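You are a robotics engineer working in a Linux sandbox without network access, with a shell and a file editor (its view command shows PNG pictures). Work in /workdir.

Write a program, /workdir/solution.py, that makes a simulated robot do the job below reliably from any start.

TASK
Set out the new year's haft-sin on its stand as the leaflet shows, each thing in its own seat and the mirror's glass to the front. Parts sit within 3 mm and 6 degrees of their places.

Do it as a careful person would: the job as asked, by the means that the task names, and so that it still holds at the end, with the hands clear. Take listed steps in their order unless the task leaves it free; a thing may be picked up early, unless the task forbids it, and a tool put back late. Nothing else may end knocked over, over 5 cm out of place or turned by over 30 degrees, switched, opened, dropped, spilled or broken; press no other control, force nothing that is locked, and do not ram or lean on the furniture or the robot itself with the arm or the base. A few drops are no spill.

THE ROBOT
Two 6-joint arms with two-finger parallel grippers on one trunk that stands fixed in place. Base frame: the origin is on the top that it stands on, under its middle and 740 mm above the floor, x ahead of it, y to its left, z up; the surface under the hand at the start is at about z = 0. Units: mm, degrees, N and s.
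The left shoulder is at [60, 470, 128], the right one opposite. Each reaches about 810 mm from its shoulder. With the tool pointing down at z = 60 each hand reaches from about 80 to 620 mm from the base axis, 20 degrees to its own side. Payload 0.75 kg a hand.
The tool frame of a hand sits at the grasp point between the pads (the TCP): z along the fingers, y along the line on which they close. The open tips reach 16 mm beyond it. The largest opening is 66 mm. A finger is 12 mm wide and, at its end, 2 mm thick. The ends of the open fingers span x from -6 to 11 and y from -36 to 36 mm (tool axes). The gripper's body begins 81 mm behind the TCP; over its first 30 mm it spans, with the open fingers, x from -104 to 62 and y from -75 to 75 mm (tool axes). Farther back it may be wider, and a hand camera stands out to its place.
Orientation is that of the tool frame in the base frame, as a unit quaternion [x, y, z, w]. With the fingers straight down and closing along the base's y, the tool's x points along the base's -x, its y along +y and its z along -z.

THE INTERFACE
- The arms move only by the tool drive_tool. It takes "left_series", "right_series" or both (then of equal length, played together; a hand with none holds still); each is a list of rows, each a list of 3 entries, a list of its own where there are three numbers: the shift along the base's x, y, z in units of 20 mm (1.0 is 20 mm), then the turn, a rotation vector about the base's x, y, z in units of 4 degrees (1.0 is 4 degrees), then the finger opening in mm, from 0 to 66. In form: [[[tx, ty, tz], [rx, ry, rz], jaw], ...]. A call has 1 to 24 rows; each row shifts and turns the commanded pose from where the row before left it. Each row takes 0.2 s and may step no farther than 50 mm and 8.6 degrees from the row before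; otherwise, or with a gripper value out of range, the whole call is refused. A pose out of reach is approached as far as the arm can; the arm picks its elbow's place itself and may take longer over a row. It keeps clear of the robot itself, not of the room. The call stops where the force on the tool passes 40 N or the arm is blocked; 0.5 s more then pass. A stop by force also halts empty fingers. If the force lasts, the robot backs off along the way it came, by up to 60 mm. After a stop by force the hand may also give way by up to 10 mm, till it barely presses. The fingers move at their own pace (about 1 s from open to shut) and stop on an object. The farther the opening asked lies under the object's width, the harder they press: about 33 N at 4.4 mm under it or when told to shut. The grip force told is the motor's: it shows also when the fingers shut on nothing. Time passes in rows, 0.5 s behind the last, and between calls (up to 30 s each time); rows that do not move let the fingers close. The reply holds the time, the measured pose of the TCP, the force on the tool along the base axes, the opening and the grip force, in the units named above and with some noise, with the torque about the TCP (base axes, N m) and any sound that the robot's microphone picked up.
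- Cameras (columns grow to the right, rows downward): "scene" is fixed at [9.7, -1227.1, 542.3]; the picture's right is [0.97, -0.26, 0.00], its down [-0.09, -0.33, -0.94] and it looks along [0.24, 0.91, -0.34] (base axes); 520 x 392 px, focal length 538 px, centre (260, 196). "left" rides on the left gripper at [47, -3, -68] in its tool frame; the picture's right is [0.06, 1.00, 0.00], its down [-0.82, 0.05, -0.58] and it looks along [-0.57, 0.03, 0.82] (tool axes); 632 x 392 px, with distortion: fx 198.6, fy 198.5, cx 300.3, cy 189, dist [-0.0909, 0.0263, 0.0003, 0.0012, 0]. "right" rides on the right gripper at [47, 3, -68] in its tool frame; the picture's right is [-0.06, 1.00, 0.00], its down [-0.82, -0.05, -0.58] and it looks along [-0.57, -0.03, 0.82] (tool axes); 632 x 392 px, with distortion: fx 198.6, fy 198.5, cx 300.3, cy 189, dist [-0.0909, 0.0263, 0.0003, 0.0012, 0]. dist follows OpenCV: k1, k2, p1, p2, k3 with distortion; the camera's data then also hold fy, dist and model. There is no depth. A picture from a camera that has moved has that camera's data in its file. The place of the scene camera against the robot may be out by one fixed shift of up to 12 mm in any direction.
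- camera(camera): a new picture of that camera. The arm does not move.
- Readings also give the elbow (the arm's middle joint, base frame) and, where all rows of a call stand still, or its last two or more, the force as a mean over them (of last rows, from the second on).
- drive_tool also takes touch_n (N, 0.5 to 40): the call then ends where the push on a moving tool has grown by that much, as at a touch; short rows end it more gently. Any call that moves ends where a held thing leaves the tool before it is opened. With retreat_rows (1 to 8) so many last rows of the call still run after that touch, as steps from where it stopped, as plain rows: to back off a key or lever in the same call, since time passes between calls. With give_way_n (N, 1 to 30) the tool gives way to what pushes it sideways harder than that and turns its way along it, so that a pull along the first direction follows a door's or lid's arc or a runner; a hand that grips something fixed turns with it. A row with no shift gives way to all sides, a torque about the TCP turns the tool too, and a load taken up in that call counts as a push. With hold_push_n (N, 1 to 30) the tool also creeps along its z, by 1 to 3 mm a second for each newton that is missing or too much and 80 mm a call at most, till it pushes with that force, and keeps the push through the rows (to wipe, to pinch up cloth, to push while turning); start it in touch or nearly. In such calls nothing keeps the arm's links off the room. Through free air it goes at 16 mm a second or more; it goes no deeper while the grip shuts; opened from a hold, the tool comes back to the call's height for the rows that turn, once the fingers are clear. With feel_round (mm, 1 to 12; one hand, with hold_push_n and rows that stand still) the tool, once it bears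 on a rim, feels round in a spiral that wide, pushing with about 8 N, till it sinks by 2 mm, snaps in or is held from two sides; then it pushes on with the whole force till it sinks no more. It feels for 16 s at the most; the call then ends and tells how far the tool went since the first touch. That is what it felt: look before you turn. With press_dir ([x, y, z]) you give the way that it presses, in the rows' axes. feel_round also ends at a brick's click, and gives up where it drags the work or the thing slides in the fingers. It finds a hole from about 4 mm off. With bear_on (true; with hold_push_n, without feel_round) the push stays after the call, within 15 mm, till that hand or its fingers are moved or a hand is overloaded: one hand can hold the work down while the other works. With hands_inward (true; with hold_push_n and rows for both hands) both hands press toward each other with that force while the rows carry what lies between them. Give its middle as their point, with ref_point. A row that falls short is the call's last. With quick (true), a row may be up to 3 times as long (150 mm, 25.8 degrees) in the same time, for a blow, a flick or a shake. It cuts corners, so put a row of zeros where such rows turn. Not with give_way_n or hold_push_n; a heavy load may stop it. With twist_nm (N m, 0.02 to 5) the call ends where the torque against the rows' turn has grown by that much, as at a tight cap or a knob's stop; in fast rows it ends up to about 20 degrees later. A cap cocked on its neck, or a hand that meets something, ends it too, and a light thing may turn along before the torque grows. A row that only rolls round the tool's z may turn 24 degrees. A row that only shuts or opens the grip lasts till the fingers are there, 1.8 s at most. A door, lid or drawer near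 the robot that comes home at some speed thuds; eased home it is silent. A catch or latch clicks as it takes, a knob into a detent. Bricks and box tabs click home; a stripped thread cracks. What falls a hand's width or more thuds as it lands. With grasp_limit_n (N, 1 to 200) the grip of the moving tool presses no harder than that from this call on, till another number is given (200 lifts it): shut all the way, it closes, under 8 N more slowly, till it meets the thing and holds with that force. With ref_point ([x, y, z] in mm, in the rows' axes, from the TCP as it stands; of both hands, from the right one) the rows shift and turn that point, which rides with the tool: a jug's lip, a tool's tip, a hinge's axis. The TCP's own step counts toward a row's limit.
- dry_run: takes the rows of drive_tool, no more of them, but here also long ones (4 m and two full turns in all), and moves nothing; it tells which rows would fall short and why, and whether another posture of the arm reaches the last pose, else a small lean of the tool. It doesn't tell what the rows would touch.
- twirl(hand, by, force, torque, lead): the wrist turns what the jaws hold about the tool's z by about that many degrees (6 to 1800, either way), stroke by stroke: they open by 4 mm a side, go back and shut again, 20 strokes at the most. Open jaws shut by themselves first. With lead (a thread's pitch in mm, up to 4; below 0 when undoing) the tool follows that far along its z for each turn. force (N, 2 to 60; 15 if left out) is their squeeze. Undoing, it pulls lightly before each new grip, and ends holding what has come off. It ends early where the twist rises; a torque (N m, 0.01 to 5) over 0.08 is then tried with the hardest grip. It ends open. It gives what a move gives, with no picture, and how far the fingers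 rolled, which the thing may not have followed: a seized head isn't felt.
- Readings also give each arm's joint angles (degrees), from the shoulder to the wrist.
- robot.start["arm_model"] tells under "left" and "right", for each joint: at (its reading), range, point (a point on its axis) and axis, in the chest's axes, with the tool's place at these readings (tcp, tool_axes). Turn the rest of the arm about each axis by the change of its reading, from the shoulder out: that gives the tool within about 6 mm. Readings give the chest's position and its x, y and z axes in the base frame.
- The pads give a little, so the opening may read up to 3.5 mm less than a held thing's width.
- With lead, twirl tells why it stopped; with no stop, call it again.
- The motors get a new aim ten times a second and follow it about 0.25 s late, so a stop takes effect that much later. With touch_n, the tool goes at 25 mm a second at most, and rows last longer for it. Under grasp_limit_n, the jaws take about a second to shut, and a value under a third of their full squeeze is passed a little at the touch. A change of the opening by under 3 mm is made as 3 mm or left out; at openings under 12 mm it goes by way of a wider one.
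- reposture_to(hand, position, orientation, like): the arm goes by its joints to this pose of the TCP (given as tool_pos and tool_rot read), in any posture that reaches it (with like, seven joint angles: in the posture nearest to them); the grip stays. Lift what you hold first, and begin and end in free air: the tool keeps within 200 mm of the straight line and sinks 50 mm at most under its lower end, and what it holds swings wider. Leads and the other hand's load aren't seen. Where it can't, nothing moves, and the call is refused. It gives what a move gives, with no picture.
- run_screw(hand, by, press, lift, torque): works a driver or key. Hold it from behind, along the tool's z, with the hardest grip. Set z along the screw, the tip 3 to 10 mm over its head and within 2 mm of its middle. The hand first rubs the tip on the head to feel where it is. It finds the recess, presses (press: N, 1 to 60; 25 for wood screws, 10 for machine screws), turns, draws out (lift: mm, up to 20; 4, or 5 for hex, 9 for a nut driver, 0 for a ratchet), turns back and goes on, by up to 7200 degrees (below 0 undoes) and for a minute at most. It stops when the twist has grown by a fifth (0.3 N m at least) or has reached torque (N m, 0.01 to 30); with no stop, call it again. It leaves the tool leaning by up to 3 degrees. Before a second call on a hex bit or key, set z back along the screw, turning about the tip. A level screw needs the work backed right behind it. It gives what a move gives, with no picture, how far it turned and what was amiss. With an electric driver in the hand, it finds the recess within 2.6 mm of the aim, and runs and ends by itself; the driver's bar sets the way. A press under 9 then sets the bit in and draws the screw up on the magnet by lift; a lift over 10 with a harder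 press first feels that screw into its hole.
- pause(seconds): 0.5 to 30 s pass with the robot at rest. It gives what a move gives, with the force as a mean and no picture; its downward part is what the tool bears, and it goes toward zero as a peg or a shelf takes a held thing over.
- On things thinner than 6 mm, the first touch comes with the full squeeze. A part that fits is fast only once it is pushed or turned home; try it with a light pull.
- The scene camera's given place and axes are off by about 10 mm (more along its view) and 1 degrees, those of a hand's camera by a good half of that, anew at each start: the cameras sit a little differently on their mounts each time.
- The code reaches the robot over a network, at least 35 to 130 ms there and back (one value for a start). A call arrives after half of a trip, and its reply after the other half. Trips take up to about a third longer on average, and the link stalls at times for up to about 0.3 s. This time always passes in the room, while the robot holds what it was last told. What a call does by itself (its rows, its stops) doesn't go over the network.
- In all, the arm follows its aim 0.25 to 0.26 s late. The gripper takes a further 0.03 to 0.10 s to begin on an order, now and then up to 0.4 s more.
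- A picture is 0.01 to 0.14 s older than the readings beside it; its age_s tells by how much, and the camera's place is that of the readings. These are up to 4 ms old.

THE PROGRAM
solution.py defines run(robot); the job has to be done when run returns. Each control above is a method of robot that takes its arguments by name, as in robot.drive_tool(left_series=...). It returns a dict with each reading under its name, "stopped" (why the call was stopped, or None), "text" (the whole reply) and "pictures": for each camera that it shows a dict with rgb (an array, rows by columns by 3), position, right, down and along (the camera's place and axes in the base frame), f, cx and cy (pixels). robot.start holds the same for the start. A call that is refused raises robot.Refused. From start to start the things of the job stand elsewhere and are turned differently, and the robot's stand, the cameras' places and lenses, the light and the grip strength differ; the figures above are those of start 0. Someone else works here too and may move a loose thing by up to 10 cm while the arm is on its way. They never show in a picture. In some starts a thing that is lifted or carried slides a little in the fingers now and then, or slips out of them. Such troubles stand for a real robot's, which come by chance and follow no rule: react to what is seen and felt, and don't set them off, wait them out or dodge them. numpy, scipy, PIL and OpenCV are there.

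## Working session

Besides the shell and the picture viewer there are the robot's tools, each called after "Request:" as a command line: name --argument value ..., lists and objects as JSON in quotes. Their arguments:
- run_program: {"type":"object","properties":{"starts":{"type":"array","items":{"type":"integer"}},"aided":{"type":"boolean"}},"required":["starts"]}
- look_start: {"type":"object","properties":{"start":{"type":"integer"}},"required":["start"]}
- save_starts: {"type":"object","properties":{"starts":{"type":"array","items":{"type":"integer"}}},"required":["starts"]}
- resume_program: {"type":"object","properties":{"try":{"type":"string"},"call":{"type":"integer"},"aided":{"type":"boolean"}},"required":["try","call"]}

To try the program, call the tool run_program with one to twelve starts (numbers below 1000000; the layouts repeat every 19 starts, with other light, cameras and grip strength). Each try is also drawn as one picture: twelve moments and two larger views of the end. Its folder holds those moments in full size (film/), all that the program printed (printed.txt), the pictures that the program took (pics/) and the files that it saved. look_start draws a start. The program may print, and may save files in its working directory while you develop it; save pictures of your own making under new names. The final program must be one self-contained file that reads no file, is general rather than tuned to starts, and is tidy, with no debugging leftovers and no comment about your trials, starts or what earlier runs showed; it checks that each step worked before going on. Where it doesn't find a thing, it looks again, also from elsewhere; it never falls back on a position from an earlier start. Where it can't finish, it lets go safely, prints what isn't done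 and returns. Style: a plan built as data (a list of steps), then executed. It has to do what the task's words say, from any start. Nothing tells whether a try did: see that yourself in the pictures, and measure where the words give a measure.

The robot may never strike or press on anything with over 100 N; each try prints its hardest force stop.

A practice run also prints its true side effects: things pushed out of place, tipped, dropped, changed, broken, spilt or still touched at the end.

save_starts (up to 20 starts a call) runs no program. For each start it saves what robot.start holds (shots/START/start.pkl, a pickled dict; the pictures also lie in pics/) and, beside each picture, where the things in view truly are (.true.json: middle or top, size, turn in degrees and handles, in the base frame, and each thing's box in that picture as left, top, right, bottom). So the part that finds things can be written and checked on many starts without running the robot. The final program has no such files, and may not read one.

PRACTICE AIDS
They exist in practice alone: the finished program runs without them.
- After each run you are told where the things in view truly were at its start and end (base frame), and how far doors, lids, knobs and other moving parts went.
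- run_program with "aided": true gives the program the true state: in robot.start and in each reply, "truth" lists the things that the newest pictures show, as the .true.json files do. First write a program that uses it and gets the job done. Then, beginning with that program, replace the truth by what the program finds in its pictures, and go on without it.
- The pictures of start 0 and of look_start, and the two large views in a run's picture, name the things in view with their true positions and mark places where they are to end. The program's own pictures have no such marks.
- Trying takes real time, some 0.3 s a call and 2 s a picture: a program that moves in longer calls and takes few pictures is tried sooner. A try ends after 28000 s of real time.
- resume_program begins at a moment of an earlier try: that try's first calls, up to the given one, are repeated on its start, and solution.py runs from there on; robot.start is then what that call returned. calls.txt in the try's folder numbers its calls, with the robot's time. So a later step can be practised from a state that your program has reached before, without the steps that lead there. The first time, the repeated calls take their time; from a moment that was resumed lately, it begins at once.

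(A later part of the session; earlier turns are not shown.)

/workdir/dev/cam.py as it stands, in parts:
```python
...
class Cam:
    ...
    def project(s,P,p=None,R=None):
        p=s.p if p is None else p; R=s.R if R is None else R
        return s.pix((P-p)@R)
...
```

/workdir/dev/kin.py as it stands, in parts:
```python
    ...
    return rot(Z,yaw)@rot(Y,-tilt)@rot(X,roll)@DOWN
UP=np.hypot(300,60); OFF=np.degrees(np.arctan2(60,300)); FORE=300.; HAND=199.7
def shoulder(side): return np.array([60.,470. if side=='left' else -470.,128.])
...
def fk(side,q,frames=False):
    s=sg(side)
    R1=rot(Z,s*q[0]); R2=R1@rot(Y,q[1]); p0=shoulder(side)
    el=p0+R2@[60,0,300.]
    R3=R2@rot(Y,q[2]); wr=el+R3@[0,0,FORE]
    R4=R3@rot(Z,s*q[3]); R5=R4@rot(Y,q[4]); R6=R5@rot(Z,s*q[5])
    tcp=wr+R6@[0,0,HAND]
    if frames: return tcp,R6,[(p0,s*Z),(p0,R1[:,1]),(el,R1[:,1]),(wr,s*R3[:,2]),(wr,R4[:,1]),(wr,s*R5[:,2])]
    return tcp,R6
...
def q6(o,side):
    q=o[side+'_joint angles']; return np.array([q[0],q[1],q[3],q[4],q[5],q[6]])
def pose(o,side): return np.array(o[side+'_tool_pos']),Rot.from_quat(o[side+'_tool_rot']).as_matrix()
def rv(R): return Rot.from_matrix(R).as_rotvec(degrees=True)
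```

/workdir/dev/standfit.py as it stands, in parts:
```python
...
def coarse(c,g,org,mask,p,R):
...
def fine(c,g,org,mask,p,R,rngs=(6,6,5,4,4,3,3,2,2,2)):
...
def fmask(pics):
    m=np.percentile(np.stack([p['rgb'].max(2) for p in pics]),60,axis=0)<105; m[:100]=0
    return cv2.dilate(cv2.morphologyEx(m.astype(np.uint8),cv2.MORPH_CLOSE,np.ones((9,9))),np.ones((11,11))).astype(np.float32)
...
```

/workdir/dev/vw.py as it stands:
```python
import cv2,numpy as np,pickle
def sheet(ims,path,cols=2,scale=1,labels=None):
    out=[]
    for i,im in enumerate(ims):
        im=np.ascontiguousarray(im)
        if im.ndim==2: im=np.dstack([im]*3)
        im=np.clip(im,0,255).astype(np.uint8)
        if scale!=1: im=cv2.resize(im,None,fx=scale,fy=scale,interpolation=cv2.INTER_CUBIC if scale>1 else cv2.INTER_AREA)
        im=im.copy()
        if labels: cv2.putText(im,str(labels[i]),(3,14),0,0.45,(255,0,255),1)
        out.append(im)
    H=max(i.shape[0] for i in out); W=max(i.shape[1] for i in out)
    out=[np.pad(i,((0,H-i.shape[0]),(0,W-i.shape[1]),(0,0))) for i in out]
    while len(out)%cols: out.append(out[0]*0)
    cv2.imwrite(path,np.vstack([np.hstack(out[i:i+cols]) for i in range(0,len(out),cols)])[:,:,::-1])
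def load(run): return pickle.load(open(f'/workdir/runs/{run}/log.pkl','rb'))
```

View /workdir/v/a.png

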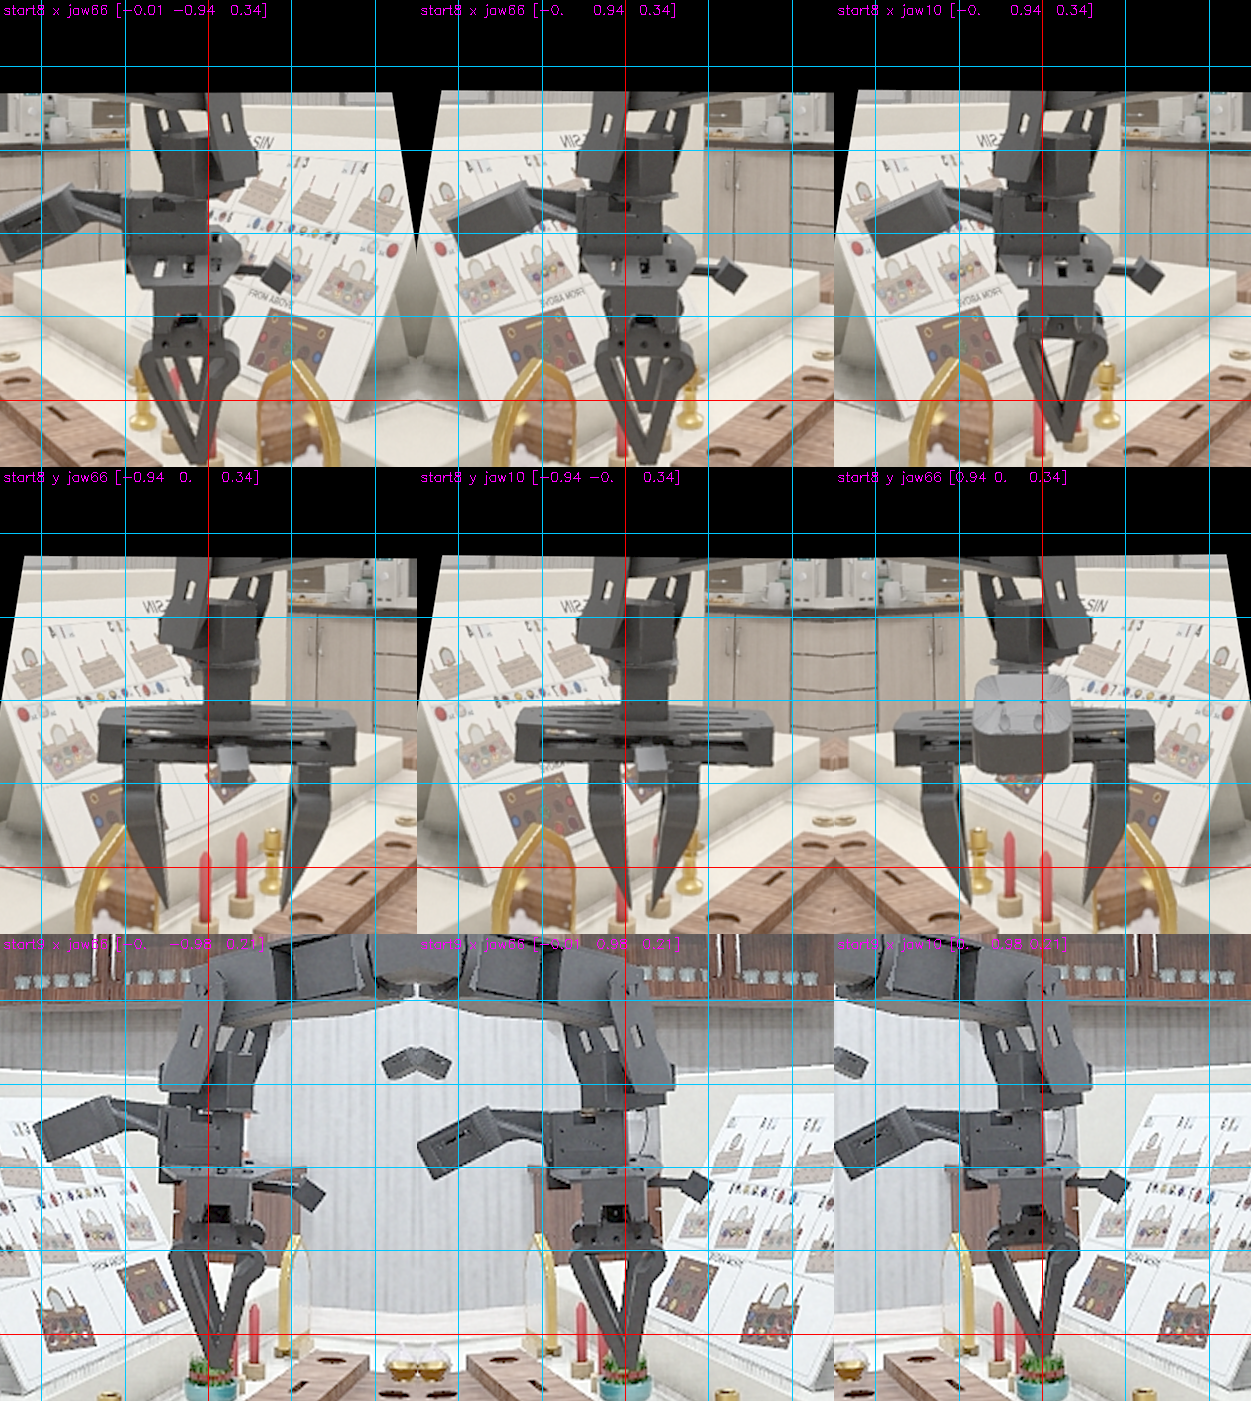

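```bash
cd /workdir/dev && cat > calib_off.py <<'E'
from standfit import *
from scipy.optimize import least_squares
import warnings,sys; warnings.filterwarnings('ignore')
np.set_printoptions(precision=2,suppress=True,linewidth=200)
G=dict(hx=108,hy=168,z0=6,zb=23.7,zs=41.5,xs=44.1,xf=-73.9,xm=-3.9,sp=76,r=16.4,xc=76.1,yc=122.1,rc=16.4,xl=76.3,sl=25.35,sw=4.1,xe=0.1,ye=142,re=20.2,ze=39.7,sp2=76)
def predict(side,l,x):
    c=Cam(l['pic']); q=q6(l['o'],side); p0,R0=fk(side,q); mp=R0.T@(c.p-p0); mR=R0.T@c.R
    p,R=fk(side,q+x[:6]); p=p+x[12:15]
    return p+R@(mp+x[6:9]),R@Rot.from_rotvec(x[9:12],degrees=True).as_matrix()@mR,p,R
SIG=np.array([1.5,1,1,4,4,5,6,6,6,.6,.6,.6,8,8,3])
def calibrate(run,y0):
    d=load(run); org=np.array([336,y0,0.]); out={}
    for side in ['left','right']:
        Ps=[l for l in d['log'] if l['kind']=='pic' and l['tag'][0]=='stand' and l['side']==side]
        mask=fmask([l['pic'] for l in Ps]); obs=[]
        for l in Ps:
            c=Cam(l['pic']); R=coarse(c,G,org,mask,c.p,c.R); p,R,H,a,b=fine(c,G,org,mask,c.p,R)
            if a>.8*b: obs.append((l,p,R,np.linalg.cholesky(np.linalg.inv(np.linalg.inv(H)*.15+np.diag([.3**2]*3+[.06**2]*3))).T))
        def E(x): return np.array([np.r_[(pr:=predict(side,l,x))[0]-p,rv(pr[1]@R.T)] for l,p,R,L in obs])
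        x=least_squares(lambda x:np.r_[np.concatenate([o[3]@e for o,e in zip(obs,E(x))]),x/SIG],np.zeros(15),max_nfev=8).x
        print(run,side,len(obs),np.sqrt((E(x)**2).mean(0)),x); out[side]=x
        for l in d['log']:
            if l['kind']=='pic' and l['side']==side: l['cam']=predict(side,l,x); l['mask']=mask
    d['cal']=out; d['y0']=y0; return d
if __name__=='__main__':
    for run,y0 in [('007_start8',10),('007_start9',-40),('007_start5',110),('004_start0',10),('004_start1',110),('004_start4',60),('004_start9',-40)]:
        pickle.dump(calibrate(run,y0),open(f'cal_{run}.pkl','wb'))
E
python3 calib_off.py
cat > side.py <<'E'
from vw import *; from cam import *
def things(runs=('007_start8','007_start9','007_start5')):
    for run in runs:
        d=pickle.load(open(f'cal_{run}.pkl','rb'))
        for l in d['log']:
            if l['kind']=='pic' and l['tag'][0]=='thing': yield run,l
def billboard(l,c0,half=45,res=.3):
    c=Cam(l['pic']); p,R=l['cam'][:2]; v=c0-p; dist=np.linalg.norm(v); v/=dist
    r=np.cross(v,Z); r/=np.linalg.norm(r); u=np.cross(r,v); a=np.arange(-half,half,res)
    uv=c.project(c0+a[None,:,None]*r-a[:,None,None]*u,p,R).astype(np.float32)
    return cv2.remap(c.rgb,uv[...,0],uv[...,1],cv2.INTER_CUBIC),np.degrees(np.arccos(-v[2])),dist
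if __name__=='__main__':
    by={}
    for run,l in things():
        t=l['tag'][1]; im,ang,dist=billboard(l,np.array(t['centre']),45 if t['size'][2]<70 else 55 if t['size'][2]<100 else 90,.4 if t['size'][2]<70 else .49 if t['size'][2]<100 else .8)
        by.setdefault(t['name'],[]).append((ang,im,dist))
    ims=[];lab=[]
    for k,v in by.items():
        v.sort(key=lambda a:a[0])
        for i in (0,len(v)//2,-1): ims.append(v[i][1]); lab.append('%s %d %d'%(k[:14],v[i][0],v[i][2]))
    sheet(ims,'../v/a.png',6,labels=lab)
E
python3 side.py
```

```text
007_start8 left 12 [0.46 0.34 0.53 0.09 0.1  0.05] [-0.05  0.38  0.16 -0.5   1.55 -4.96  1.22  4.3  -1.98 -0.38 -0.54  0.03  3.4  -0.63  1.58]
007_start8 right 12 [0.41 0.2  0.22 0.03 0.07 0.03] [-0.57  0.19 -0.28  1.93 -2.61 -0.72 -6.66  0.25  7.6  -0.01 -0.34 -0.03 -9.73 -2.3  -0.44]
007_start9 left 12 [0.31 0.44 0.42 0.08 0.07 0.03] [ 0.3  -0.25 -0.1  -0.08 -2.58 -1.49  0.56 -3.62  3.81 -0.01 -0.3   0.02 -9.63  2.03  0.15]
007_start9 right 12 [0.36 0.2  0.4  0.06 0.12 0.03] [-0.46 -0.26  0.1   1.58  1.21  5.01 -2.57 -0.6  -0.57 -0.11 -0.25  0.14  5.66 -0.64 -1.97]
007_start5 left 12 [0.27 0.35 0.33 0.05 0.08 0.03] [-0.61 -0.2  -0.02  2.1   0.01 -0.02 -9.2   5.64  0.76 -0.13 -0.36 -0.05  0.38  2.03 -0.23]
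007_start5 right 12 [0.52 0.36 0.62 0.06 0.12 0.02] [ 0.97  0.59 -0.16 -3.38  0.11 -1.66 -1.73 -1.91  0.17 -0.12 -0.5  -0.07 -0.6   2.12  0.89]
004_start0 left 32 [0.33 0.25 0.67 0.07 0.1  0.04] [-1.11 -0.09 -0.14  3.6  -0.48  1.07 -3.42 -0.17 -0.51  0.05 -0.75 -0.04 -1.98  4.08  0.47]
004_start0 right 32 [0.43 0.27 0.25 0.06 0.06 0.05] [-0.66  0.39 -0.76  2.41 -0.46  0.67  5.59 -4.85 -0.4  -0.77 -0.15 -0.09 -4.95 -3.76 -1.27]
004_start1 left 32 [0.4  0.31 0.32 0.06 0.08 0.04] [ 0.01 -0.21  0.2  -0.07 -2.69  0.95 -3.34 -3.25  4.88 -0.36 -0.3  -0.08 -7.28 -0.07  0.61]
004_start1 right 32 [0.22 0.28 0.26 0.04 0.04 0.04] [-0.19 -0.08  0.11  0.56  0.22 -0.02  3.53  0.34  0.84 -0.23 -0.3  -0.04  1.53 -0.87 -0.45]
004_start4 left 32 [0.47 0.51 0.64 0.09 0.13 0.07] [-1.23 -0.33 -0.31  4.73 -1.23  2.43 -5.33  1.22  8.23  0.09  0.41 -0.27 -5.06  4.92 -0.11]
004_start4 right 31 [0.31 0.23 0.25 0.03 0.07 0.03] [  0.09   0.14  -0.07  -0.15  -2.09  -1.16   4.6    3.03 -11.15   0.18   0.25  -0.04  -7.57  -0.53  -0.55]
004_start9 left 32 [0.35 0.52 0.57 0.08 0.08 0.04] [ 0.25 -0.06 -0.29 -0.05 -2.59 -1.71  0.8  -4.04  4.36  0.01 -0.26 -0.13 -9.9   2.59  1.41]
004_start9 right 32 [0.31 0.36 0.41 0.08 0.08 0.04] [-0.4  -0.32  0.1   1.55  1.21  4.97 -2.6  -0.54 -0.29 -0.08 -0.24  0.24  6.08 -0.66 -1.91]
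```

View /workdir/v/a.png

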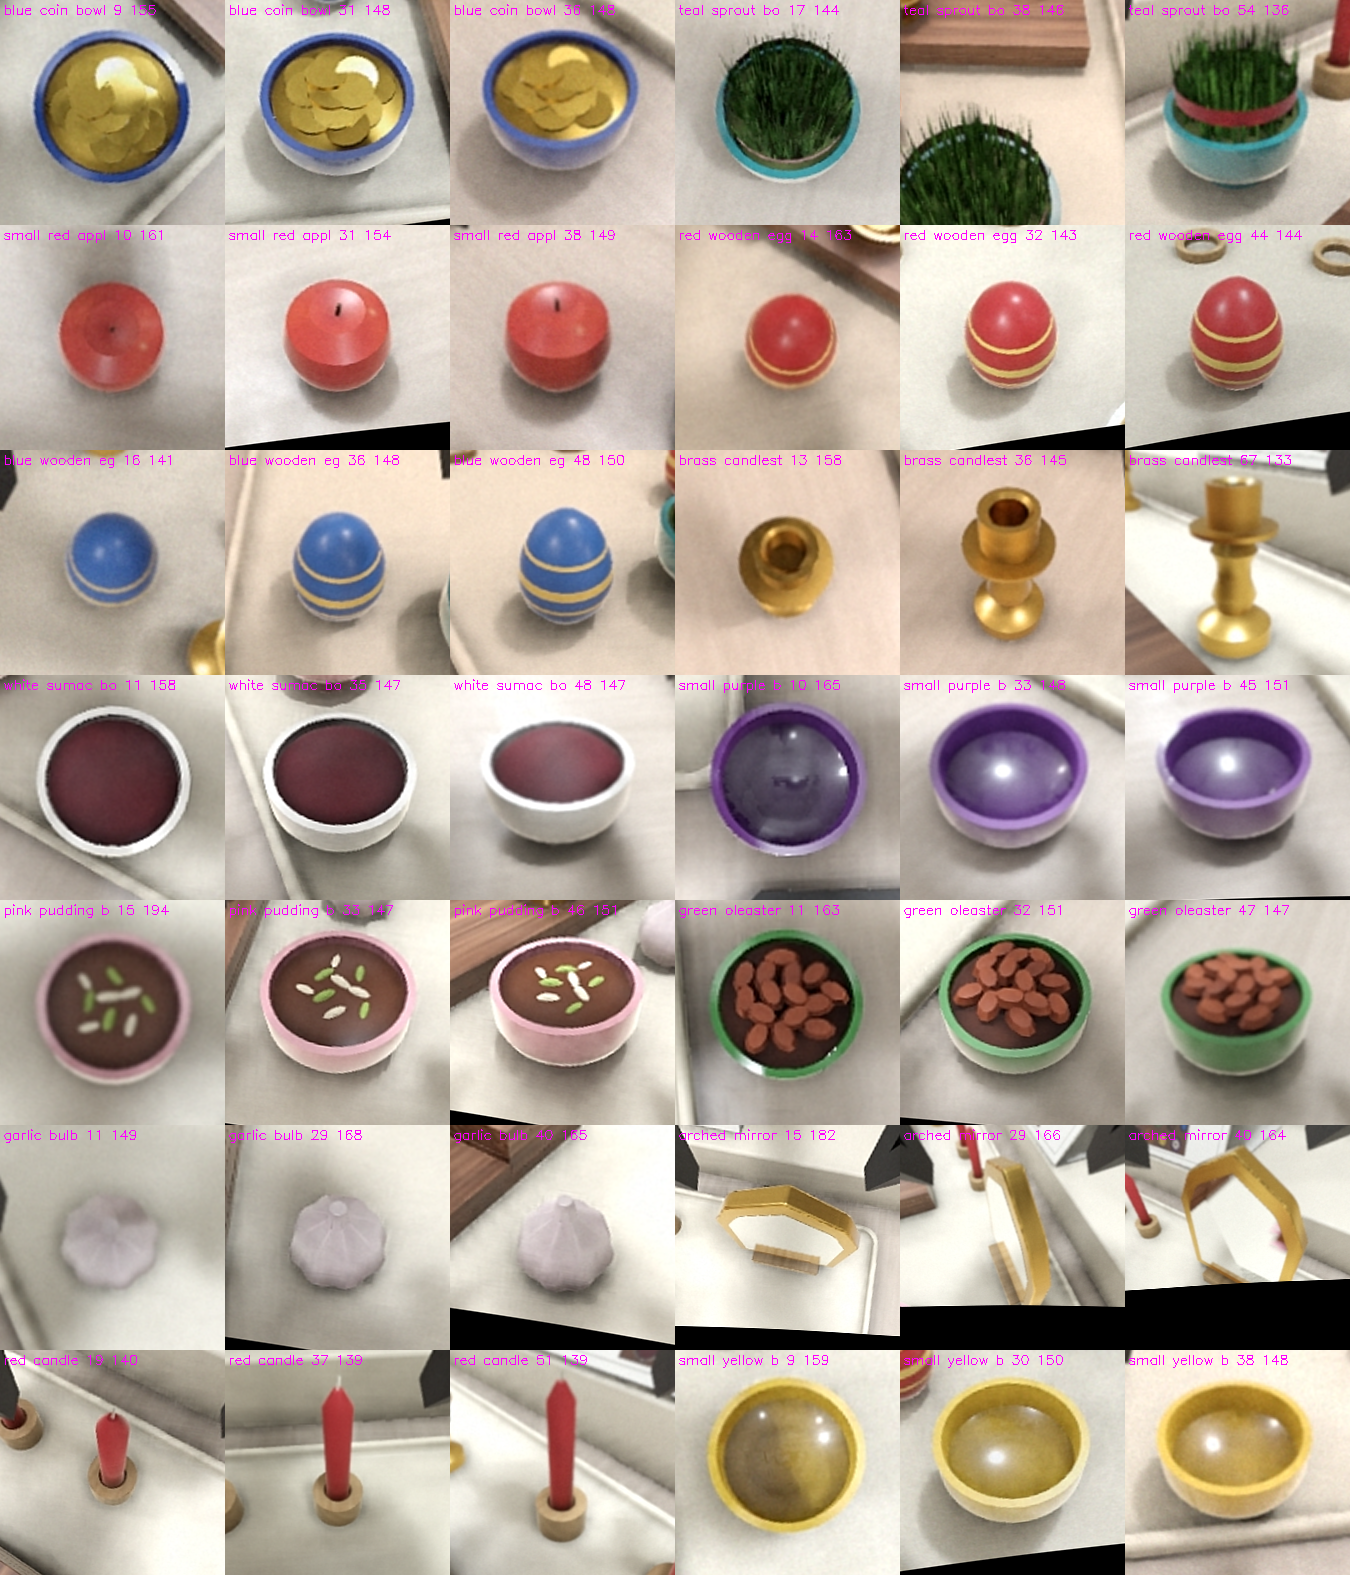

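```bash
cd /workdir/dev && sed -i 's/np.hypot(300,60); OFF=np.degrees(np.arctan2(60,300))/np.hypot(300,59.55); OFF=np.degrees(np.arctan2(59.55,300))/; s/R2@\[60,0,300.\]/R2@[59.55,0,300.]/' kin.py && python3 - <<'E'
from vw import *; from cam import *
np.set_printoptions(precision=2,suppress=True,linewidth=200)
for run in ['004_start0','004_start4']:
  d=load(run)
  for side in ['left','right']:
    A=[];B=[]
    for l in d['log']:
        if l['kind']=='pic' and l['side']==side:
            c=Cam(l['pic']); p,R=pose(l['o'],side); A.append(np.r_[R.T@(c.p-p),rv(R.T@c.R)]); p2,R2=fk(side,q6(l['o'],side)); B.append(np.r_[R.T@(p2-p),rv(R.T@R2)])
    print(run,side,np.mean(A,0),np.std(A,0),np.mean(B,0),np.std(B,0))
d=pickle.load(open('cal_004_start0.pkl','rb'))
P=[l for l in d['log'] if l['kind']=='pic' and l['tag'][0]=='jaw']
print([l['o'][l['side']+'_opening'] for l in P])
ims=[]
for i in (0,3,4):
    im=P[i]['pic']['rgb'][125:392,150:470]; im=(255*(im/255.)**.55); ims.append(im)
ims.append((255*(P[6]['pic']['rgb'][125:392,150:470]/255.)**.55))
sheet(ims,'../v/a.png',2,2.2)
E
```

```text
004_start0 left [ 46.7   -3.38 -68.97 -28.14 -26.42  83.57] [0.44 0.3  0.28 0.07 0.05 0.05] [ 0.14  0.03  0.03 -0.01  0.05  0.04] [0.22 0.21 0.25 0.05 0.06 0.05]
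004_start0 right [ 46.85   3.12 -69.75 -26.9  -28.53  90.13] [0.44 0.19 0.17 0.05 0.05 0.04] [ 0.03  0.02 -0.07  0.01  0.05 -0.05] [0.21 0.3  0.31 0.05 0.07 0.06]
004_start4 left [ 46.99  -2.28 -68.98 -28.08 -26.46  83.64] [0.33 0.2  0.21 0.05 0.05 0.04] [ 0.13  0.02 -0.04  0.01  0.05  0.07] [0.2  0.22 0.31 0.06 0.06 0.05]
004_start4 right [ 46.58   2.64 -69.49 -26.87 -28.54  90.22] [0.26 0.18 0.2  0.06 0.05 0.04] [ 0.09 -0.03 -0.03  0.01  0.04 -0.03] [0.21 0.24 0.25 0.06 0.05 0.06]
[66.1, 50.0, 35.0, 19.9, 0.0, 65.5, 66.1, 50.0, 35.0, 19.9, 0.0, 66.1]
```

View /workdir/v/a.png

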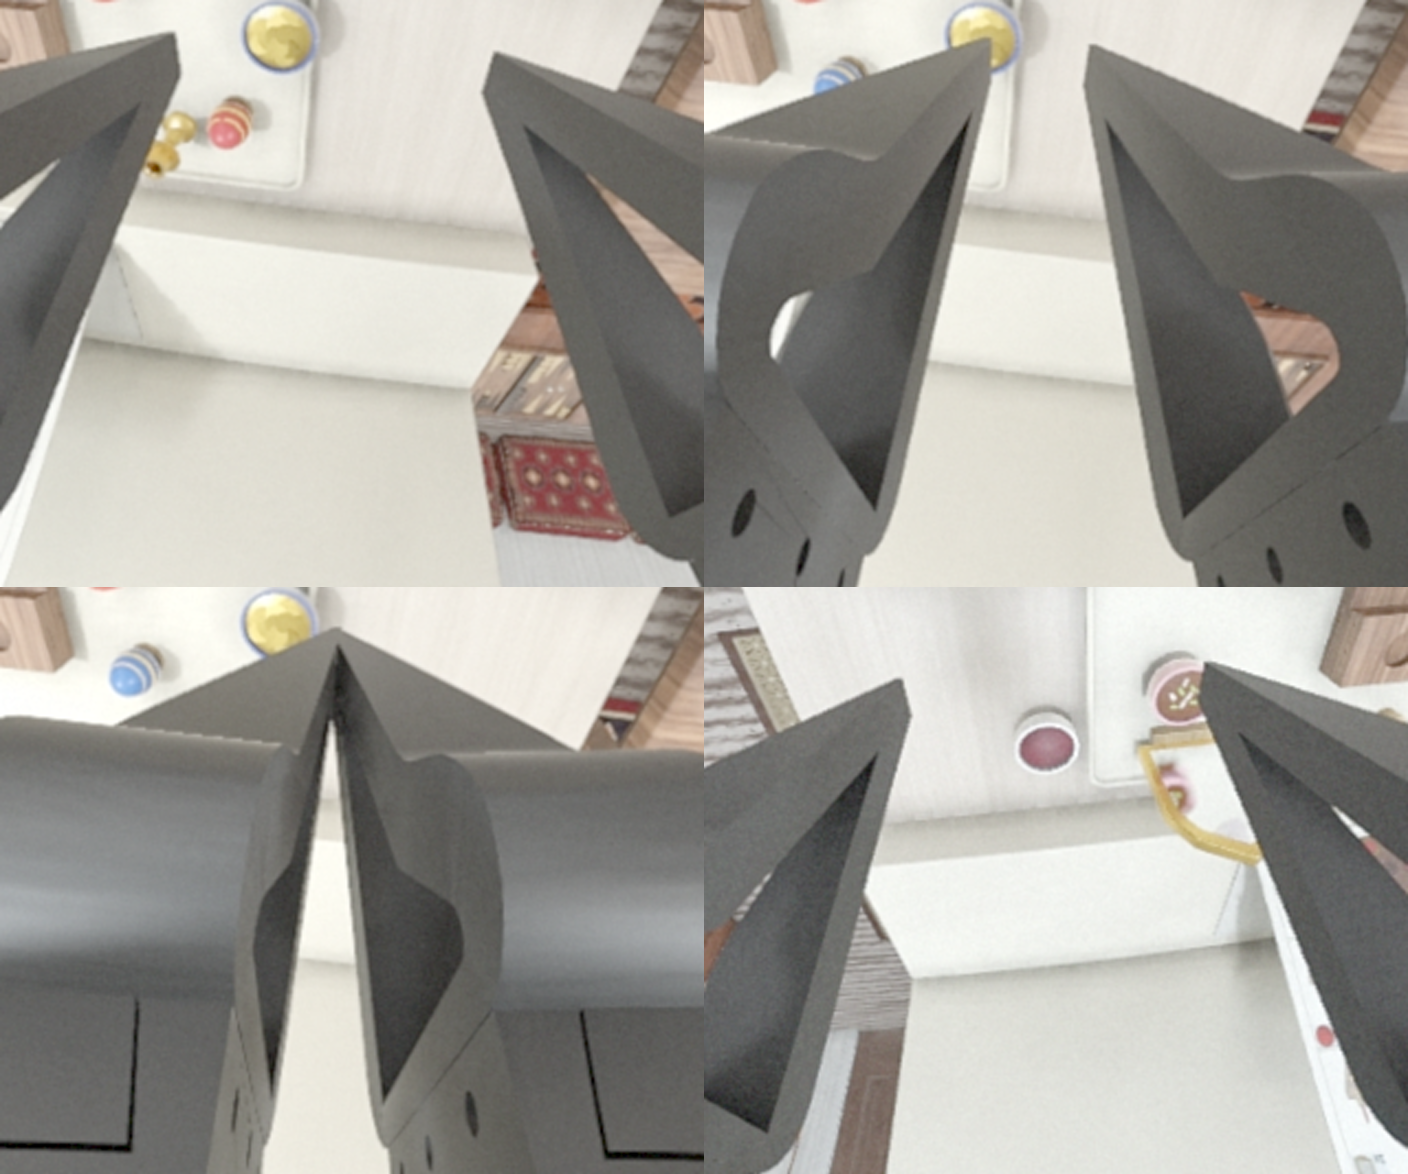

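```bash
mkdir -p /workdir/src && cd /workdir/src && cat > a_geom.py <<'E'
"""Sets out the haft-sin on its stand, step by step as the leaflet shows.

Each arm first calibrates itself and its camera on the stand and on its own
fingers.  Things are found by their colours, measured by fitting their outlines
to the hand cameras' pictures, and looked at again before they are gripped,
in the hand, and in their seats.  Units: mm, degrees, N.
"""
import itertools
from dataclasses import dataclass, field

import cv2
import numpy as np
from scipy.optimize import least_squares
from scipy.spatial.transform import Rotation

# ------------------------------------------------------------------ geometry

X, Y, Z = np.eye(3)


def turn(axis, degrees):
    """Rotation matrices about an axis, one for each angle given."""
    x, y, z = axis
    cross = np.array([[0, -z, y], [z, 0, -x], [-y, x, 0]])
    angle = np.radians(degrees)[..., None, None]
    return np.eye(3) + np.sin(angle) * cross + (1 - np.cos(angle)) * (cross @ cross)


def from_rotvec(vector):
    return Rotation.from_rotvec(vector, degrees=True).as_matrix()


def to_rotvec(matrix):
    return Rotation.from_matrix(matrix).as_rotvec(degrees=True)


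def frame(position=(0, 0, 0), rotation=np.eye(3)):
    """4 x 4 poses from positions and rotation matrices."""
    batch = np.broadcast_shapes(np.shape(position)[:-1], np.shape(rotation)[:-2])
    pose = np.zeros(batch + (4, 4))
    pose[..., :3, :3], pose[..., :3, 3], pose[..., 3, 3] = rotation, position, 1
    return pose


inverse = np.linalg.inv
length = np.linalg.norm


def carry(pose, points):
    """Points given in a pose's own axes, in the axes that the pose is given in."""
    points = np.asarray(points, float)
    if points.ndim == 1:
        return pose[..., :3, :3] @ points + pose[..., :3, 3]
    return points @ np.swapaxes(pose[..., :3, :3], -1, -2) + pose[..., None, :3, 3]


def shifted(pose, shift):
    return frame(shift) @ pose


def nudged(pose, step):
    """The pose shifted by step[:3] and turned by step[3:] about its own origin."""
    return frame(pose[..., :3, 3] + step[..., :3], from_rotvec(step[..., 3:]) @ pose[..., :3, :3])


def offset(pose, origin):
    """The step that nudges origin to pose."""
    turned = pose[..., :3, :3] @ np.swapaxes(origin[..., :3, :3], -1, -2)
    return np.concatenate([pose[..., :3, 3] - origin[..., :3, 3], to_rotvec(turned)], -1)


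def angle_between(a, b):
    return np.degrees(np.arccos(np.clip(a @ b / length(a) / length(b), -1, 1)))


def righting(axis, to=Z):
    """The least rotation that lays one unit vector along another."""
    normal = np.cross(axis, to)
    if length(normal) < 1e-9:
        return np.eye(3) if axis @ to > 0 else turn(X, 180)
    return turn(normal / length(normal), angle_between(axis, to))


def pointing(heading, lean):
    """Tool rotation: fingers down, leaning by `lean` toward the compass `heading`."""
    return turn(Z, heading) @ turn(Y, 180 - np.asarray(lean, float))


# ---------------------------------------------------------------- kinematics

UPPER_ARM = np.array([59.55, 0, 300])
FOREARM, HAND = 300.0, 199.7
JOINT_LOW = np.array([-170, -70, 24, -100, 18, -168])
JOINT_HIGH = np.array([170, 66, 170, 100, 120, 168])


class Linkage:
    """An arm's nominal geometry; `sense` is the way its waist and rolls count."""

    def __init__(self, shoulder, sense):
        self.shoulder, self.sense = np.array(shoulder, float), sense

    def forward(self, joints):
        waist, lift, elbow, roll, pitch, twist = np.moveaxis(joints, -1, 0)
        upper = turn(Z, self.sense * waist) @ turn(Y, lift)
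        fore = upper @ turn(Y, elbow)
        hand = fore @ turn(Z, self.sense * roll) @ turn(Y, pitch) @ turn(Z, self.sense * twist)
        tip = self.shoulder + upper @ UPPER_ARM + fore[..., 2] * FOREARM + hand[..., 2] * HAND
        return frame(tip, hand)

    def solve(self, pose):
        """Joint angles for tool poses; the elbow comes out straight beyond reach."""
        wrist = pose[..., :3, 3] - pose[..., :3, 2] * HAND - self.shoulder
        upper = length(UPPER_ARM)
        kink = np.degrees(np.arctan2(UPPER_ARM[0], UPPER_ARM[2]))
        span = length(wrist, axis=-1).clip(10, upper + FOREARM - 1e-6)
        heading = np.degrees(np.arctan2(wrist[..., 1], wrist[..., 0]))
        slope = np.arctan2(length(wrist[..., :2], axis=-1), wrist[..., 2])
        at_shoulder = np.arccos((upper ** 2 + span ** 2 - FOREARM ** 2) / (2 * upper * span))
        at_elbow = np.arccos((upper ** 2 + FOREARM ** 2 - span ** 2) / (2 * upper * FOREARM))
        lift, elbow = np.degrees(slope - at_shoulder) - kink, 180 - np.degrees(at_elbow) + kink
        hand = np.swapaxes(turn(Z, heading) @ turn(Y, lift + elbow), -1, -2) @ pose[..., :3, :3]
        roll = np.degrees(np.arctan2(hand[..., 1, 2], hand[..., 0, 2]))
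        pitch = np.degrees(np.arccos(hand[..., 2, 2].clip(-1, 1)))
        twist = np.degrees(np.arctan2(hand[..., 2, 1], -hand[..., 2, 0]))
        return np.stack([self.sense * heading, lift, elbow,
                         self.sense * roll, pitch, self.sense * twist], -1)


E
cat > c_view.py <<'E'
# ------------------------------------------------------------------ pictures

class View:
    """A hand camera's picture, undistorted, and the pose it was taken from."""

    BORDER = np.array([24, 16])

    def __init__(self, picture, joints, jaw):
        self.joints, self.jaw = joints, jaw
        self.pose = self.tool = None
        self.focal = np.array([picture["f"], picture.get("fy", picture["f"])])
        centre = np.array([picture["cx"], picture["cy"]])
        self.centre = centre + self.BORDER
        raw = np.asarray(picture["rgb"], np.float32) / 255
        self.size = np.array(raw.shape[1::-1]) + 2 * self.BORDER
        lens = [np.c_[np.r_[np.diag(self.focal), [[0, 0]]], np.r_[c, 1]] for c in (centre, self.centre)]
        maps = cv2.initUndistortRectifyMap(lens[0], np.array(picture.get("dist", [0.] * 5), float),
                                           None, lens[1], tuple(self.size.tolist()), cv2.CV_32FC1)
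        self.inside = cv2.remap(np.ones(raw.shape[:2], np.uint8), *maps, cv2.INTER_NEAREST)
        rgb = cv2.remap(raw, *maps, cv2.INTER_CUBIC, borderMode=cv2.BORDER_REPLICATE)
        self.rgb = cv2.GaussianBlur(rgb / self.white(raw), (0, 0), 0.6).clip(0.01, None)
        self.tones = self.rgb @ np.float32([[0.35, 1.2, 0.4], [0.45, -1.2, 0.4], [0.2, 0, -0.8]])
        self.masks = {}

    @staticmethod
    def white(raw):
        """The colour of the pale table and tray in this picture."""
        pixels = cv2.blur(raw, (5, 5))[::4, ::4].reshape(-1, 3)
        top, bottom = pixels.max(1), pixels.min(1)
        pale = (bottom > 0.68 * top) & (top > 0.55 * np.percentile(top, 95))
        if pale.sum() < 50:
            return np.float32([0.8, 0.8, 0.8])
        unclipped = pale & (top < 0.97)
        tinted = pixels[unclipped if unclipped.sum() > 50 else pale]
        tint = np.median(tinted / tinted.mean(1, keepdims=True), 0)
        return (tint * np.median(pixels[pale].mean(1))).astype(np.float32)

    def pixels(self, local):
        """Pixels of points given in the camera's own axes."""
        return local[..., :2] / np.maximum(local[..., 2:], 1e-3) * self.focal + self.centre

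    def project(self, points):
        return self.pixels(carry(inverse(self.pose), points))

    def on_level(self, pixels, height):
        """Where the rays through these pixels meet a level plane."""
        flat = (np.asarray(pixels, float) - self.centre) / self.focal
        rays = np.concatenate([flat, np.ones(flat.shape[:-1] + (1,))], -1) @ self.pose[:3, :3].T
        eye = self.pose[:3, 3]
        return eye + rays * (height - eye[2]) / np.minimum(rays[..., 2:], -1e-3)

    def hulls(self, shape, pose):
        """(piece, its hull in pixels, the hull's corners on the thing), back to front."""
        local = inverse(self.pose) @ pose
        eye = inverse(local)[:3, 3]
        for solid in sorted(shape, key=lambda s: -abs(s.points[:, 2].mean() - eye[2])):
            for piece in [solid] + [d for d in solid.decals if d.faces(eye)]:
                seen = carry(local, piece.points)
                ahead = seen[:, 2] > 3
                if ahead.sum() >= 3:
                    pixels = self.pixels(seen[ahead])
                    order = cv2.convexHull(pixels.astype(np.float32), returnPoints=False)[:, 0]
                    yield piece, pixels[order], piece.points[ahead][order]

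    def paint(self, hulls):
        """A picture of which hull lies on top at each pixel, counted from 1."""
        labels = np.zeros(self.size[::-1], np.uint8)
        for number, (_, pixels, _) in enumerate(hulls, 1):
            cv2.fillConvexPoly(labels, np.rint(pixels * 16).astype(np.int32), number % 256 or 1, shift=4)
        return labels

    def unhidden(self, bodies=(), fingers=True):
        """The pixels that neither the fingers nor these (shape, pose) bodies cover."""
        bodies = list(bodies) + [(finger_shape(self.jaw, FINGER), self.tool)] * fingers
        covered = self.paint(h for shape, pose in bodies for h in self.hulls(shape, pose))
        free = (self.inside > 0) & (covered == 0)
        return cv2.erode(free.astype(np.uint8), np.ones((7, 7), np.uint8), borderValue=0)

    def outline(self, shape, pose, free, spacing=3.0):
        """Visible edge points on the thing, their outward normals and their pieces."""
        hulls = list(self.hulls(shape, pose))
        labels, local = self.paint(hulls), inverse(self.pose) @ pose
        found = [(np.zeros((0, 3)), np.zeros((0, 2)), np.zeros(0, object))]
        for number, (piece, pixels, corners) in enumerate(hulls, 1):
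            sides = np.roll(pixels, -1, 0) - pixels
            spans = length(sides, axis=1) + 1e-9
            along = np.arange(0, spans.sum(), spacing)
            side = np.searchsorted(np.cumsum(spans), along, side="right")
            part = (along - (np.cumsum(spans) - spans)[side]) / spans[side]
            after = (side + 1) % len(pixels)
            depth = carry(local, corners)[:, 2]
            weight = part / depth[after] / (part / depth[after] + (1 - part) / depth[side])
            points = corners[side] + (corners[after] - corners[side]) * weight[:, None]
            normals = sides[side, ::-1] * [1, -1] / spans[side, None]
            at = pixels[side] + sides[side] * part[:, None]
            inner = lookup(labels, at - 1.2 * normals).astype(int)
            outer = lookup(labels, at + 1.7 * normals)
            own = (inner >= number) & (inner <= number + len(piece.decals))
            keep = own & (outer < number) & (lookup(free, at) > 0)
            if not piece.crisp:
                keep &= outer == 0
            found.append((points[keep], normals[keep], np.full(keep.sum(), piece, object)))
        return [np.concatenate(column) for column in zip(*found)]

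    def edges(self, pixels, normals, dark, reach):
        """Distance along each normal to the likeliest edge, and that edge's strength."""
        steps = np.arange(-reach - 1.5, reach + 1.51, 0.5)
        at = (pixels[:, None] + normals[:, None] * steps[:, None]).astype(np.float32)
        tones = cv2.remap(self.tones, at, None, cv2.INTER_LINEAR, borderMode=cv2.BORDER_REPLICATE)
        slope, steps = tones[:, 4:] - tones[:, :-4], steps[2:-2]
        slope = np.where(dark[:, None], slope[..., 0], length(slope, axis=2))
        middle = slope[:, 1:-1]
        peak = (middle >= slope[:, :-2]) & (middle > slope[:, 2:]) & (middle > 0.02)
        merit = peak * np.sqrt(middle.clip(0, 0.4)) * np.exp(-(steps[1:-1] / reach) ** 2)
        rows, best = np.arange(len(pixels)), merit.argmax(1) + 1
        before, top, after = (slope[rows, best + k] for k in (-1, 0, 1))
        finer = (0.25 * (before - after) / np.minimum(before - 2 * top + after, -1e-9)).clip(-0.5, 0.5)
        return steps[best] + finer, top * (merit.max(1) > 0)


def lookup(image, pixels):
    """The image's values at the nearest pixels; zero beyond its border."""
    column, row = np.moveaxis(np.rint(pixels).astype(int), -1, 0)
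    within = (column >= 0) & (column < image.shape[1]) & (row >= 0) & (row < image.shape[0])
    return image[row * within, column * within] * within


@dataclass
class Fit:
    """A pose fitted to edges, what the edges tell of it, and how many agree."""
    pose: np.ndarray
    information: np.ndarray
    hits: int
    share: float


def fit_edges(looks, shape, guess, spread, reaches=(4, 3, 2, 2), anchor=None):
    """Moves a shape till its outline lies on the edges in (view, free mask) looks.

    `spread` tells how far, in three shifts and three turns, the pose may stray
    from `anchor` (the guess, if none is given).
    """
    pose, prior = guess, np.diag(1 / np.square(np.array(spread, float)))
    anchor = guess if anchor is None else anchor
    information, hits, total = np.zeros((6, 6)), 0, 0
    for reach in reaches:
        marks = []
        for view, free in looks:
            points, normals, pieces = view.outline(shape, pose, free)
            if len(points):
                pixels = view.project(carry(pose, points))
                dark = np.array([piece.dark for piece in pieces])
                distance, strength = view.edges(pixels, normals, dark, reach)
                edge = (pixels * normals).sum(1) + distance
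                marks.append((view, points, normals, edge, np.minimum(strength / 0.12, 1)))
        if not marks:
            return Fit(guess, np.zeros((6, 6)), 0, 0.0)
        for _ in range(3):
            information, pull = np.zeros((6, 6)), prior @ offset(anchor, pose)
            hits = total = 0
            for view, points, normals, edge, weight in marks:
                world = carry(pose, points)
                local = carry(inverse(view.pose), world)
                across = normals * view.focal / local[:, 2:]
                slope = np.c_[across, -(across * local[:, :2]).sum(1) / local[:, 2]] @ view.pose[:3, :3].T
                jacobian = np.c_[slope, np.radians(np.cross(world - pose[:3, 3], slope))]
                error = edge - (view.pixels(local) * normals).sum(1)
                trust = weight / (1 + (error / (0.3 * reach)) ** 2) ** 2 / EDGE_NOISE ** 2
                information += jacobian.T @ (jacobian * trust[:, None])
                pull += jacobian.T @ (trust * error)
                hits, total = hits + int(((abs(error) < 0.9) & (weight > 0)).sum()), total + len(error)
            pose = nudged(pose, np.linalg.solve(information + prior, pull))
    return Fit(pose, information, hits, hits / total)


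EDGE_NOISE = 1.0
E
cat > b_shape.py <<'E'
# -------------------------------------------------------------------- shapes

@dataclass(eq=False)
class Piece:
    """A convex part of a thing, or a flat patch (decal) on such a part."""
    points: np.ndarray
    colour: str
    decals: list = field(default_factory=list)
    dark: bool = False      # it looks darker than whatever lies round it
    crisp: bool = True      # its border with the thing's other pieces shows

    def faces(self, eye):
        a, b, c = self.points[[0, len(self.points) // 3, 2 * len(self.points) // 3]]
        return np.cross(b - a, c - a) @ (eye - a) > 0


def ring(radius, z, x=0.0, y=0.0, count=48):
    angles = np.arange(count) * 2 * np.pi / count
    return np.c_[x + radius * np.cos(angles), y + radius * np.sin(angles), np.full(count, z)]


def lathed(colour, *profile, decals=(), **looks):
    """A piece turned about z through (radius, height) points."""
    return Piece(np.vstack([ring(*point) for point in profile]), colour, list(decals), **looks)


def polygon(*corners):
    """Points along a polygon's sides, close enough together to be cut off behind a camera."""
    corners = np.array(corners, float)
    return np.vstack([np.linspace(a, b, int(length(b - a) / 5) + 1, endpoint=False)
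                      for a, b in zip(corners, np.roll(corners, -1, 0))])


def rectangle(x0, x1, y0, y1, z):
    return polygon((x0, y0, z), (x1, y0, z), (x1, y1, z), (x0, y1, z))


def finger_shape(jaw, sections):
    """Both fingers from (z, x from, x to, inner y, outer y) cuts, y beyond the opening."""
    points = np.array([(x, jaw / 2 + y, z) for z, x0, x1, y0, y1 in sections
                       for x in (x0, x1) for y in (y0, y1)])
    return [Piece(points * [1, side, 1], "finger", dark=True) for side in (1, -1)]


FINGER = [(16, -4, 4, 0, 2), (-40, -25, 25, 4, 22), (-70, -22, 22, 4, 26)]
E
cd ../dev && cat > lib.py <<'E'
import glob,pickle,warnings,numpy as np
for f in sorted(glob.glob('/workdir/src/[a-z]_*.py')): exec(compile(open(f).read(),f,'exec'),globals())
from vw import sheet,load
np.set_printoptions(precision=2,suppress=True,linewidth=200)
def mkview(l):
    v=View(l['pic'],None,l['o'][l['side']+'_opening']); p,R,tp,tR=l['cam']; v.pose=frame(p,R); v.tool=frame(tp,tR); return v
def show(view,items=(),box=None,sc=2,gam=1,free=None):
    im=(255*np.clip(view.rgb*.8,0,1)**gam).astype(np.uint8)
    x0,y0,x1,y1=(0,0,*view.size) if box is None else [int(a) for a in box]
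    im=cv2.warpAffine(im,np.array([[sc,0,-x0*sc],[0,sc,-y0*sc]],float),(int((x1-x0)*sc),int((y1-y0)*sc)),flags=cv2.INTER_CUBIC)
    for k,(shape,pose) in enumerate(items):
        P,n,pc=view.outline(shape,pose,view.inside if free is None else free)
        for u in view.project(carry(pose,P)) if len(P) else []:
            a=np.rint((u-[x0,y0])*sc).astype(int)
            if 0<=a[0]<im.shape[1] and 0<=a[1]<im.shape[0]: im[a[1]:a[1]+(2 if sc>1.5 else 1),a[0]:a[0]+(2 if sc>1.5 else 1)]=(0,255,0) if pc[0].colour not in('green','teal') else (255,0,255)
    return im
def around(view,P,half_mm):
    c=view.project(np.array(P,float)); h=half_mm*198/max(20,carry(inverse(view.pose),np.array(P,float))[2]); return [c[0]-h,c[1]-h,c[0]+h,c[1]+h],h
def shapefit(make,par,obs,spread,iters=(4,3,3,2,2,2),fixed=(),psig=3.):
    """obs: dicts with looks, pose; make(par,ob)->shape.  Refines par and the poses together."""
    par=dict(par); keys=[k for k in par if k not in fixed]; p0=dict(par)
    for ob in obs: ob.setdefault('anchor',ob['pose'].copy())
    def dist(view,shape,pose,idx,pts):
        flat=[p for s in shape for p in [s]+s.decals]; H={id(p):px for p,px,_ in view.hulls(shape,pose)}; out=np.zeros(len(pts))
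        for i in np.unique(idx):
            px=H.get(id(flat[i]))
            if px is None: continue
            s=np.roll(px,-1,0)-px; L=length(s,axis=1); g=L>1e-6; n=s[g,::-1]*[1,-1]/L[g,None]
            out[idx==i]=(pts[idx==i]@n.T-(px[g]*n).sum(1)).max(1)
        return out
    for reach in iters:
        Hs=np.eye(len(keys))/psig**2; bs=np.array([(p0[k]-par[k]) for k in keys])/psig**2; errs=[]
        for ob in obs:
            sh=make(par,ob); flat=[p for s in sh for p in [s]+s.decals]; M=[]
            for view,free in ob['looks']:
                P,n,pc=view.outline(sh,ob['pose'],free)
                if not len(P): continue
                px=view.project(carry(ob['pose'],P)); d,st=view.edges(px,n,np.array([p.dark for p in pc]),reach)
                M.append((view,np.array([flat.index(p) for p in pc]),px+n*d[:,None],np.minimum(st/.12,1)))
            ob['sol']=None
            if not M: continue
            f=lambda s,T:np.concatenate([dist(v,s,T,i,p) for v,i,p,w in M])
            e=f(sh,ob['pose']); W=np.concatenate([m[3] for m in M])/(1+(e/(.3*reach))**2)**2; errs.append(e); ob['share']=(abs(e)<.9).mean()
            J=np.stack([(f(sh,nudged(ob['pose'],d*.05))-e)/.05 for d in np.eye(6)],1)
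            Jg=np.stack([(f(make({**par,k:par[k]+.05},ob),ob['pose'])-e)/.05 for k in keys],1)
            Pr=np.diag(1/np.square(ob.get('spread',spread))); Ai=inverse(J.T@(J*W[:,None])+Pr); B=J.T@(Jg*W[:,None]); b=-J.T@(W*e)+Pr@offset(ob['anchor'],ob['pose'])
            Hs+=Jg.T@(Jg*W[:,None])-B.T@Ai@B; bs+=-Jg.T@(W*e)-B.T@Ai@b; ob['sol']=(Ai,B,b)
        dg=np.linalg.solve(Hs,bs)
        for k,x in zip(keys,dg): par[k]+=x
        for ob in obs:
            if ob['sol']: Ai,B,b=ob['sol']; ob['pose']=nudged(ob['pose'],Ai@(b-B@dg))
    e=np.concatenate(errs); sd=np.sqrt(np.diag(inverse(Hs)))
    print('share %.2f med %.2f'%((abs(e)<.9).mean(),np.median(abs(e))),' '.join('%s=%.2f(%.1f)'%(k,par[k],s) for k,s in zip(keys,sd)))
    return par
E
cat > fing.py <<'E'
from lib import *
obs=[]
for run in ['004_start0','004_start1','004_start4','004_start9']:
    d=pickle.load(open(f'cal_{run}.pkl','rb'))
    for side in ['left','right']:
        looks=[]
        for l in d['log']:
            if l['kind']=='pic' and l['side']==side and l['tag'][0]=='jaw' and l['tag'][1]>0:
                v=mkview(l); v.pose=inverse(v.tool)@v.pose; v.tool=np.eye(4); looks.append(v)
        obs.append(looks)
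def make(p,jaw): return finger_shape(jaw,[(p['zt'],p['xa'],p['xb'],p['yi'],p['yo']),(-15,p['xa2'],p['xb2'],p['yi2'],p['yo2'])])
par=dict(zt=16,xa=-4,xb=4,yi=0,yo=2,xa2=-16,xb2=16,yi2=2.5,yo2=13)
sheet([show(v,[(make(par,v.jaw),np.eye(4))],(170,120,490,330),2,.6) for o in (obs[0],obs[5]) for v in (o[0],o[3])],'../v/a.png')
pickle.dump(obs,open('fing.pkl','wb'))
E
python3 fing.py
```

```text
(no output)
```

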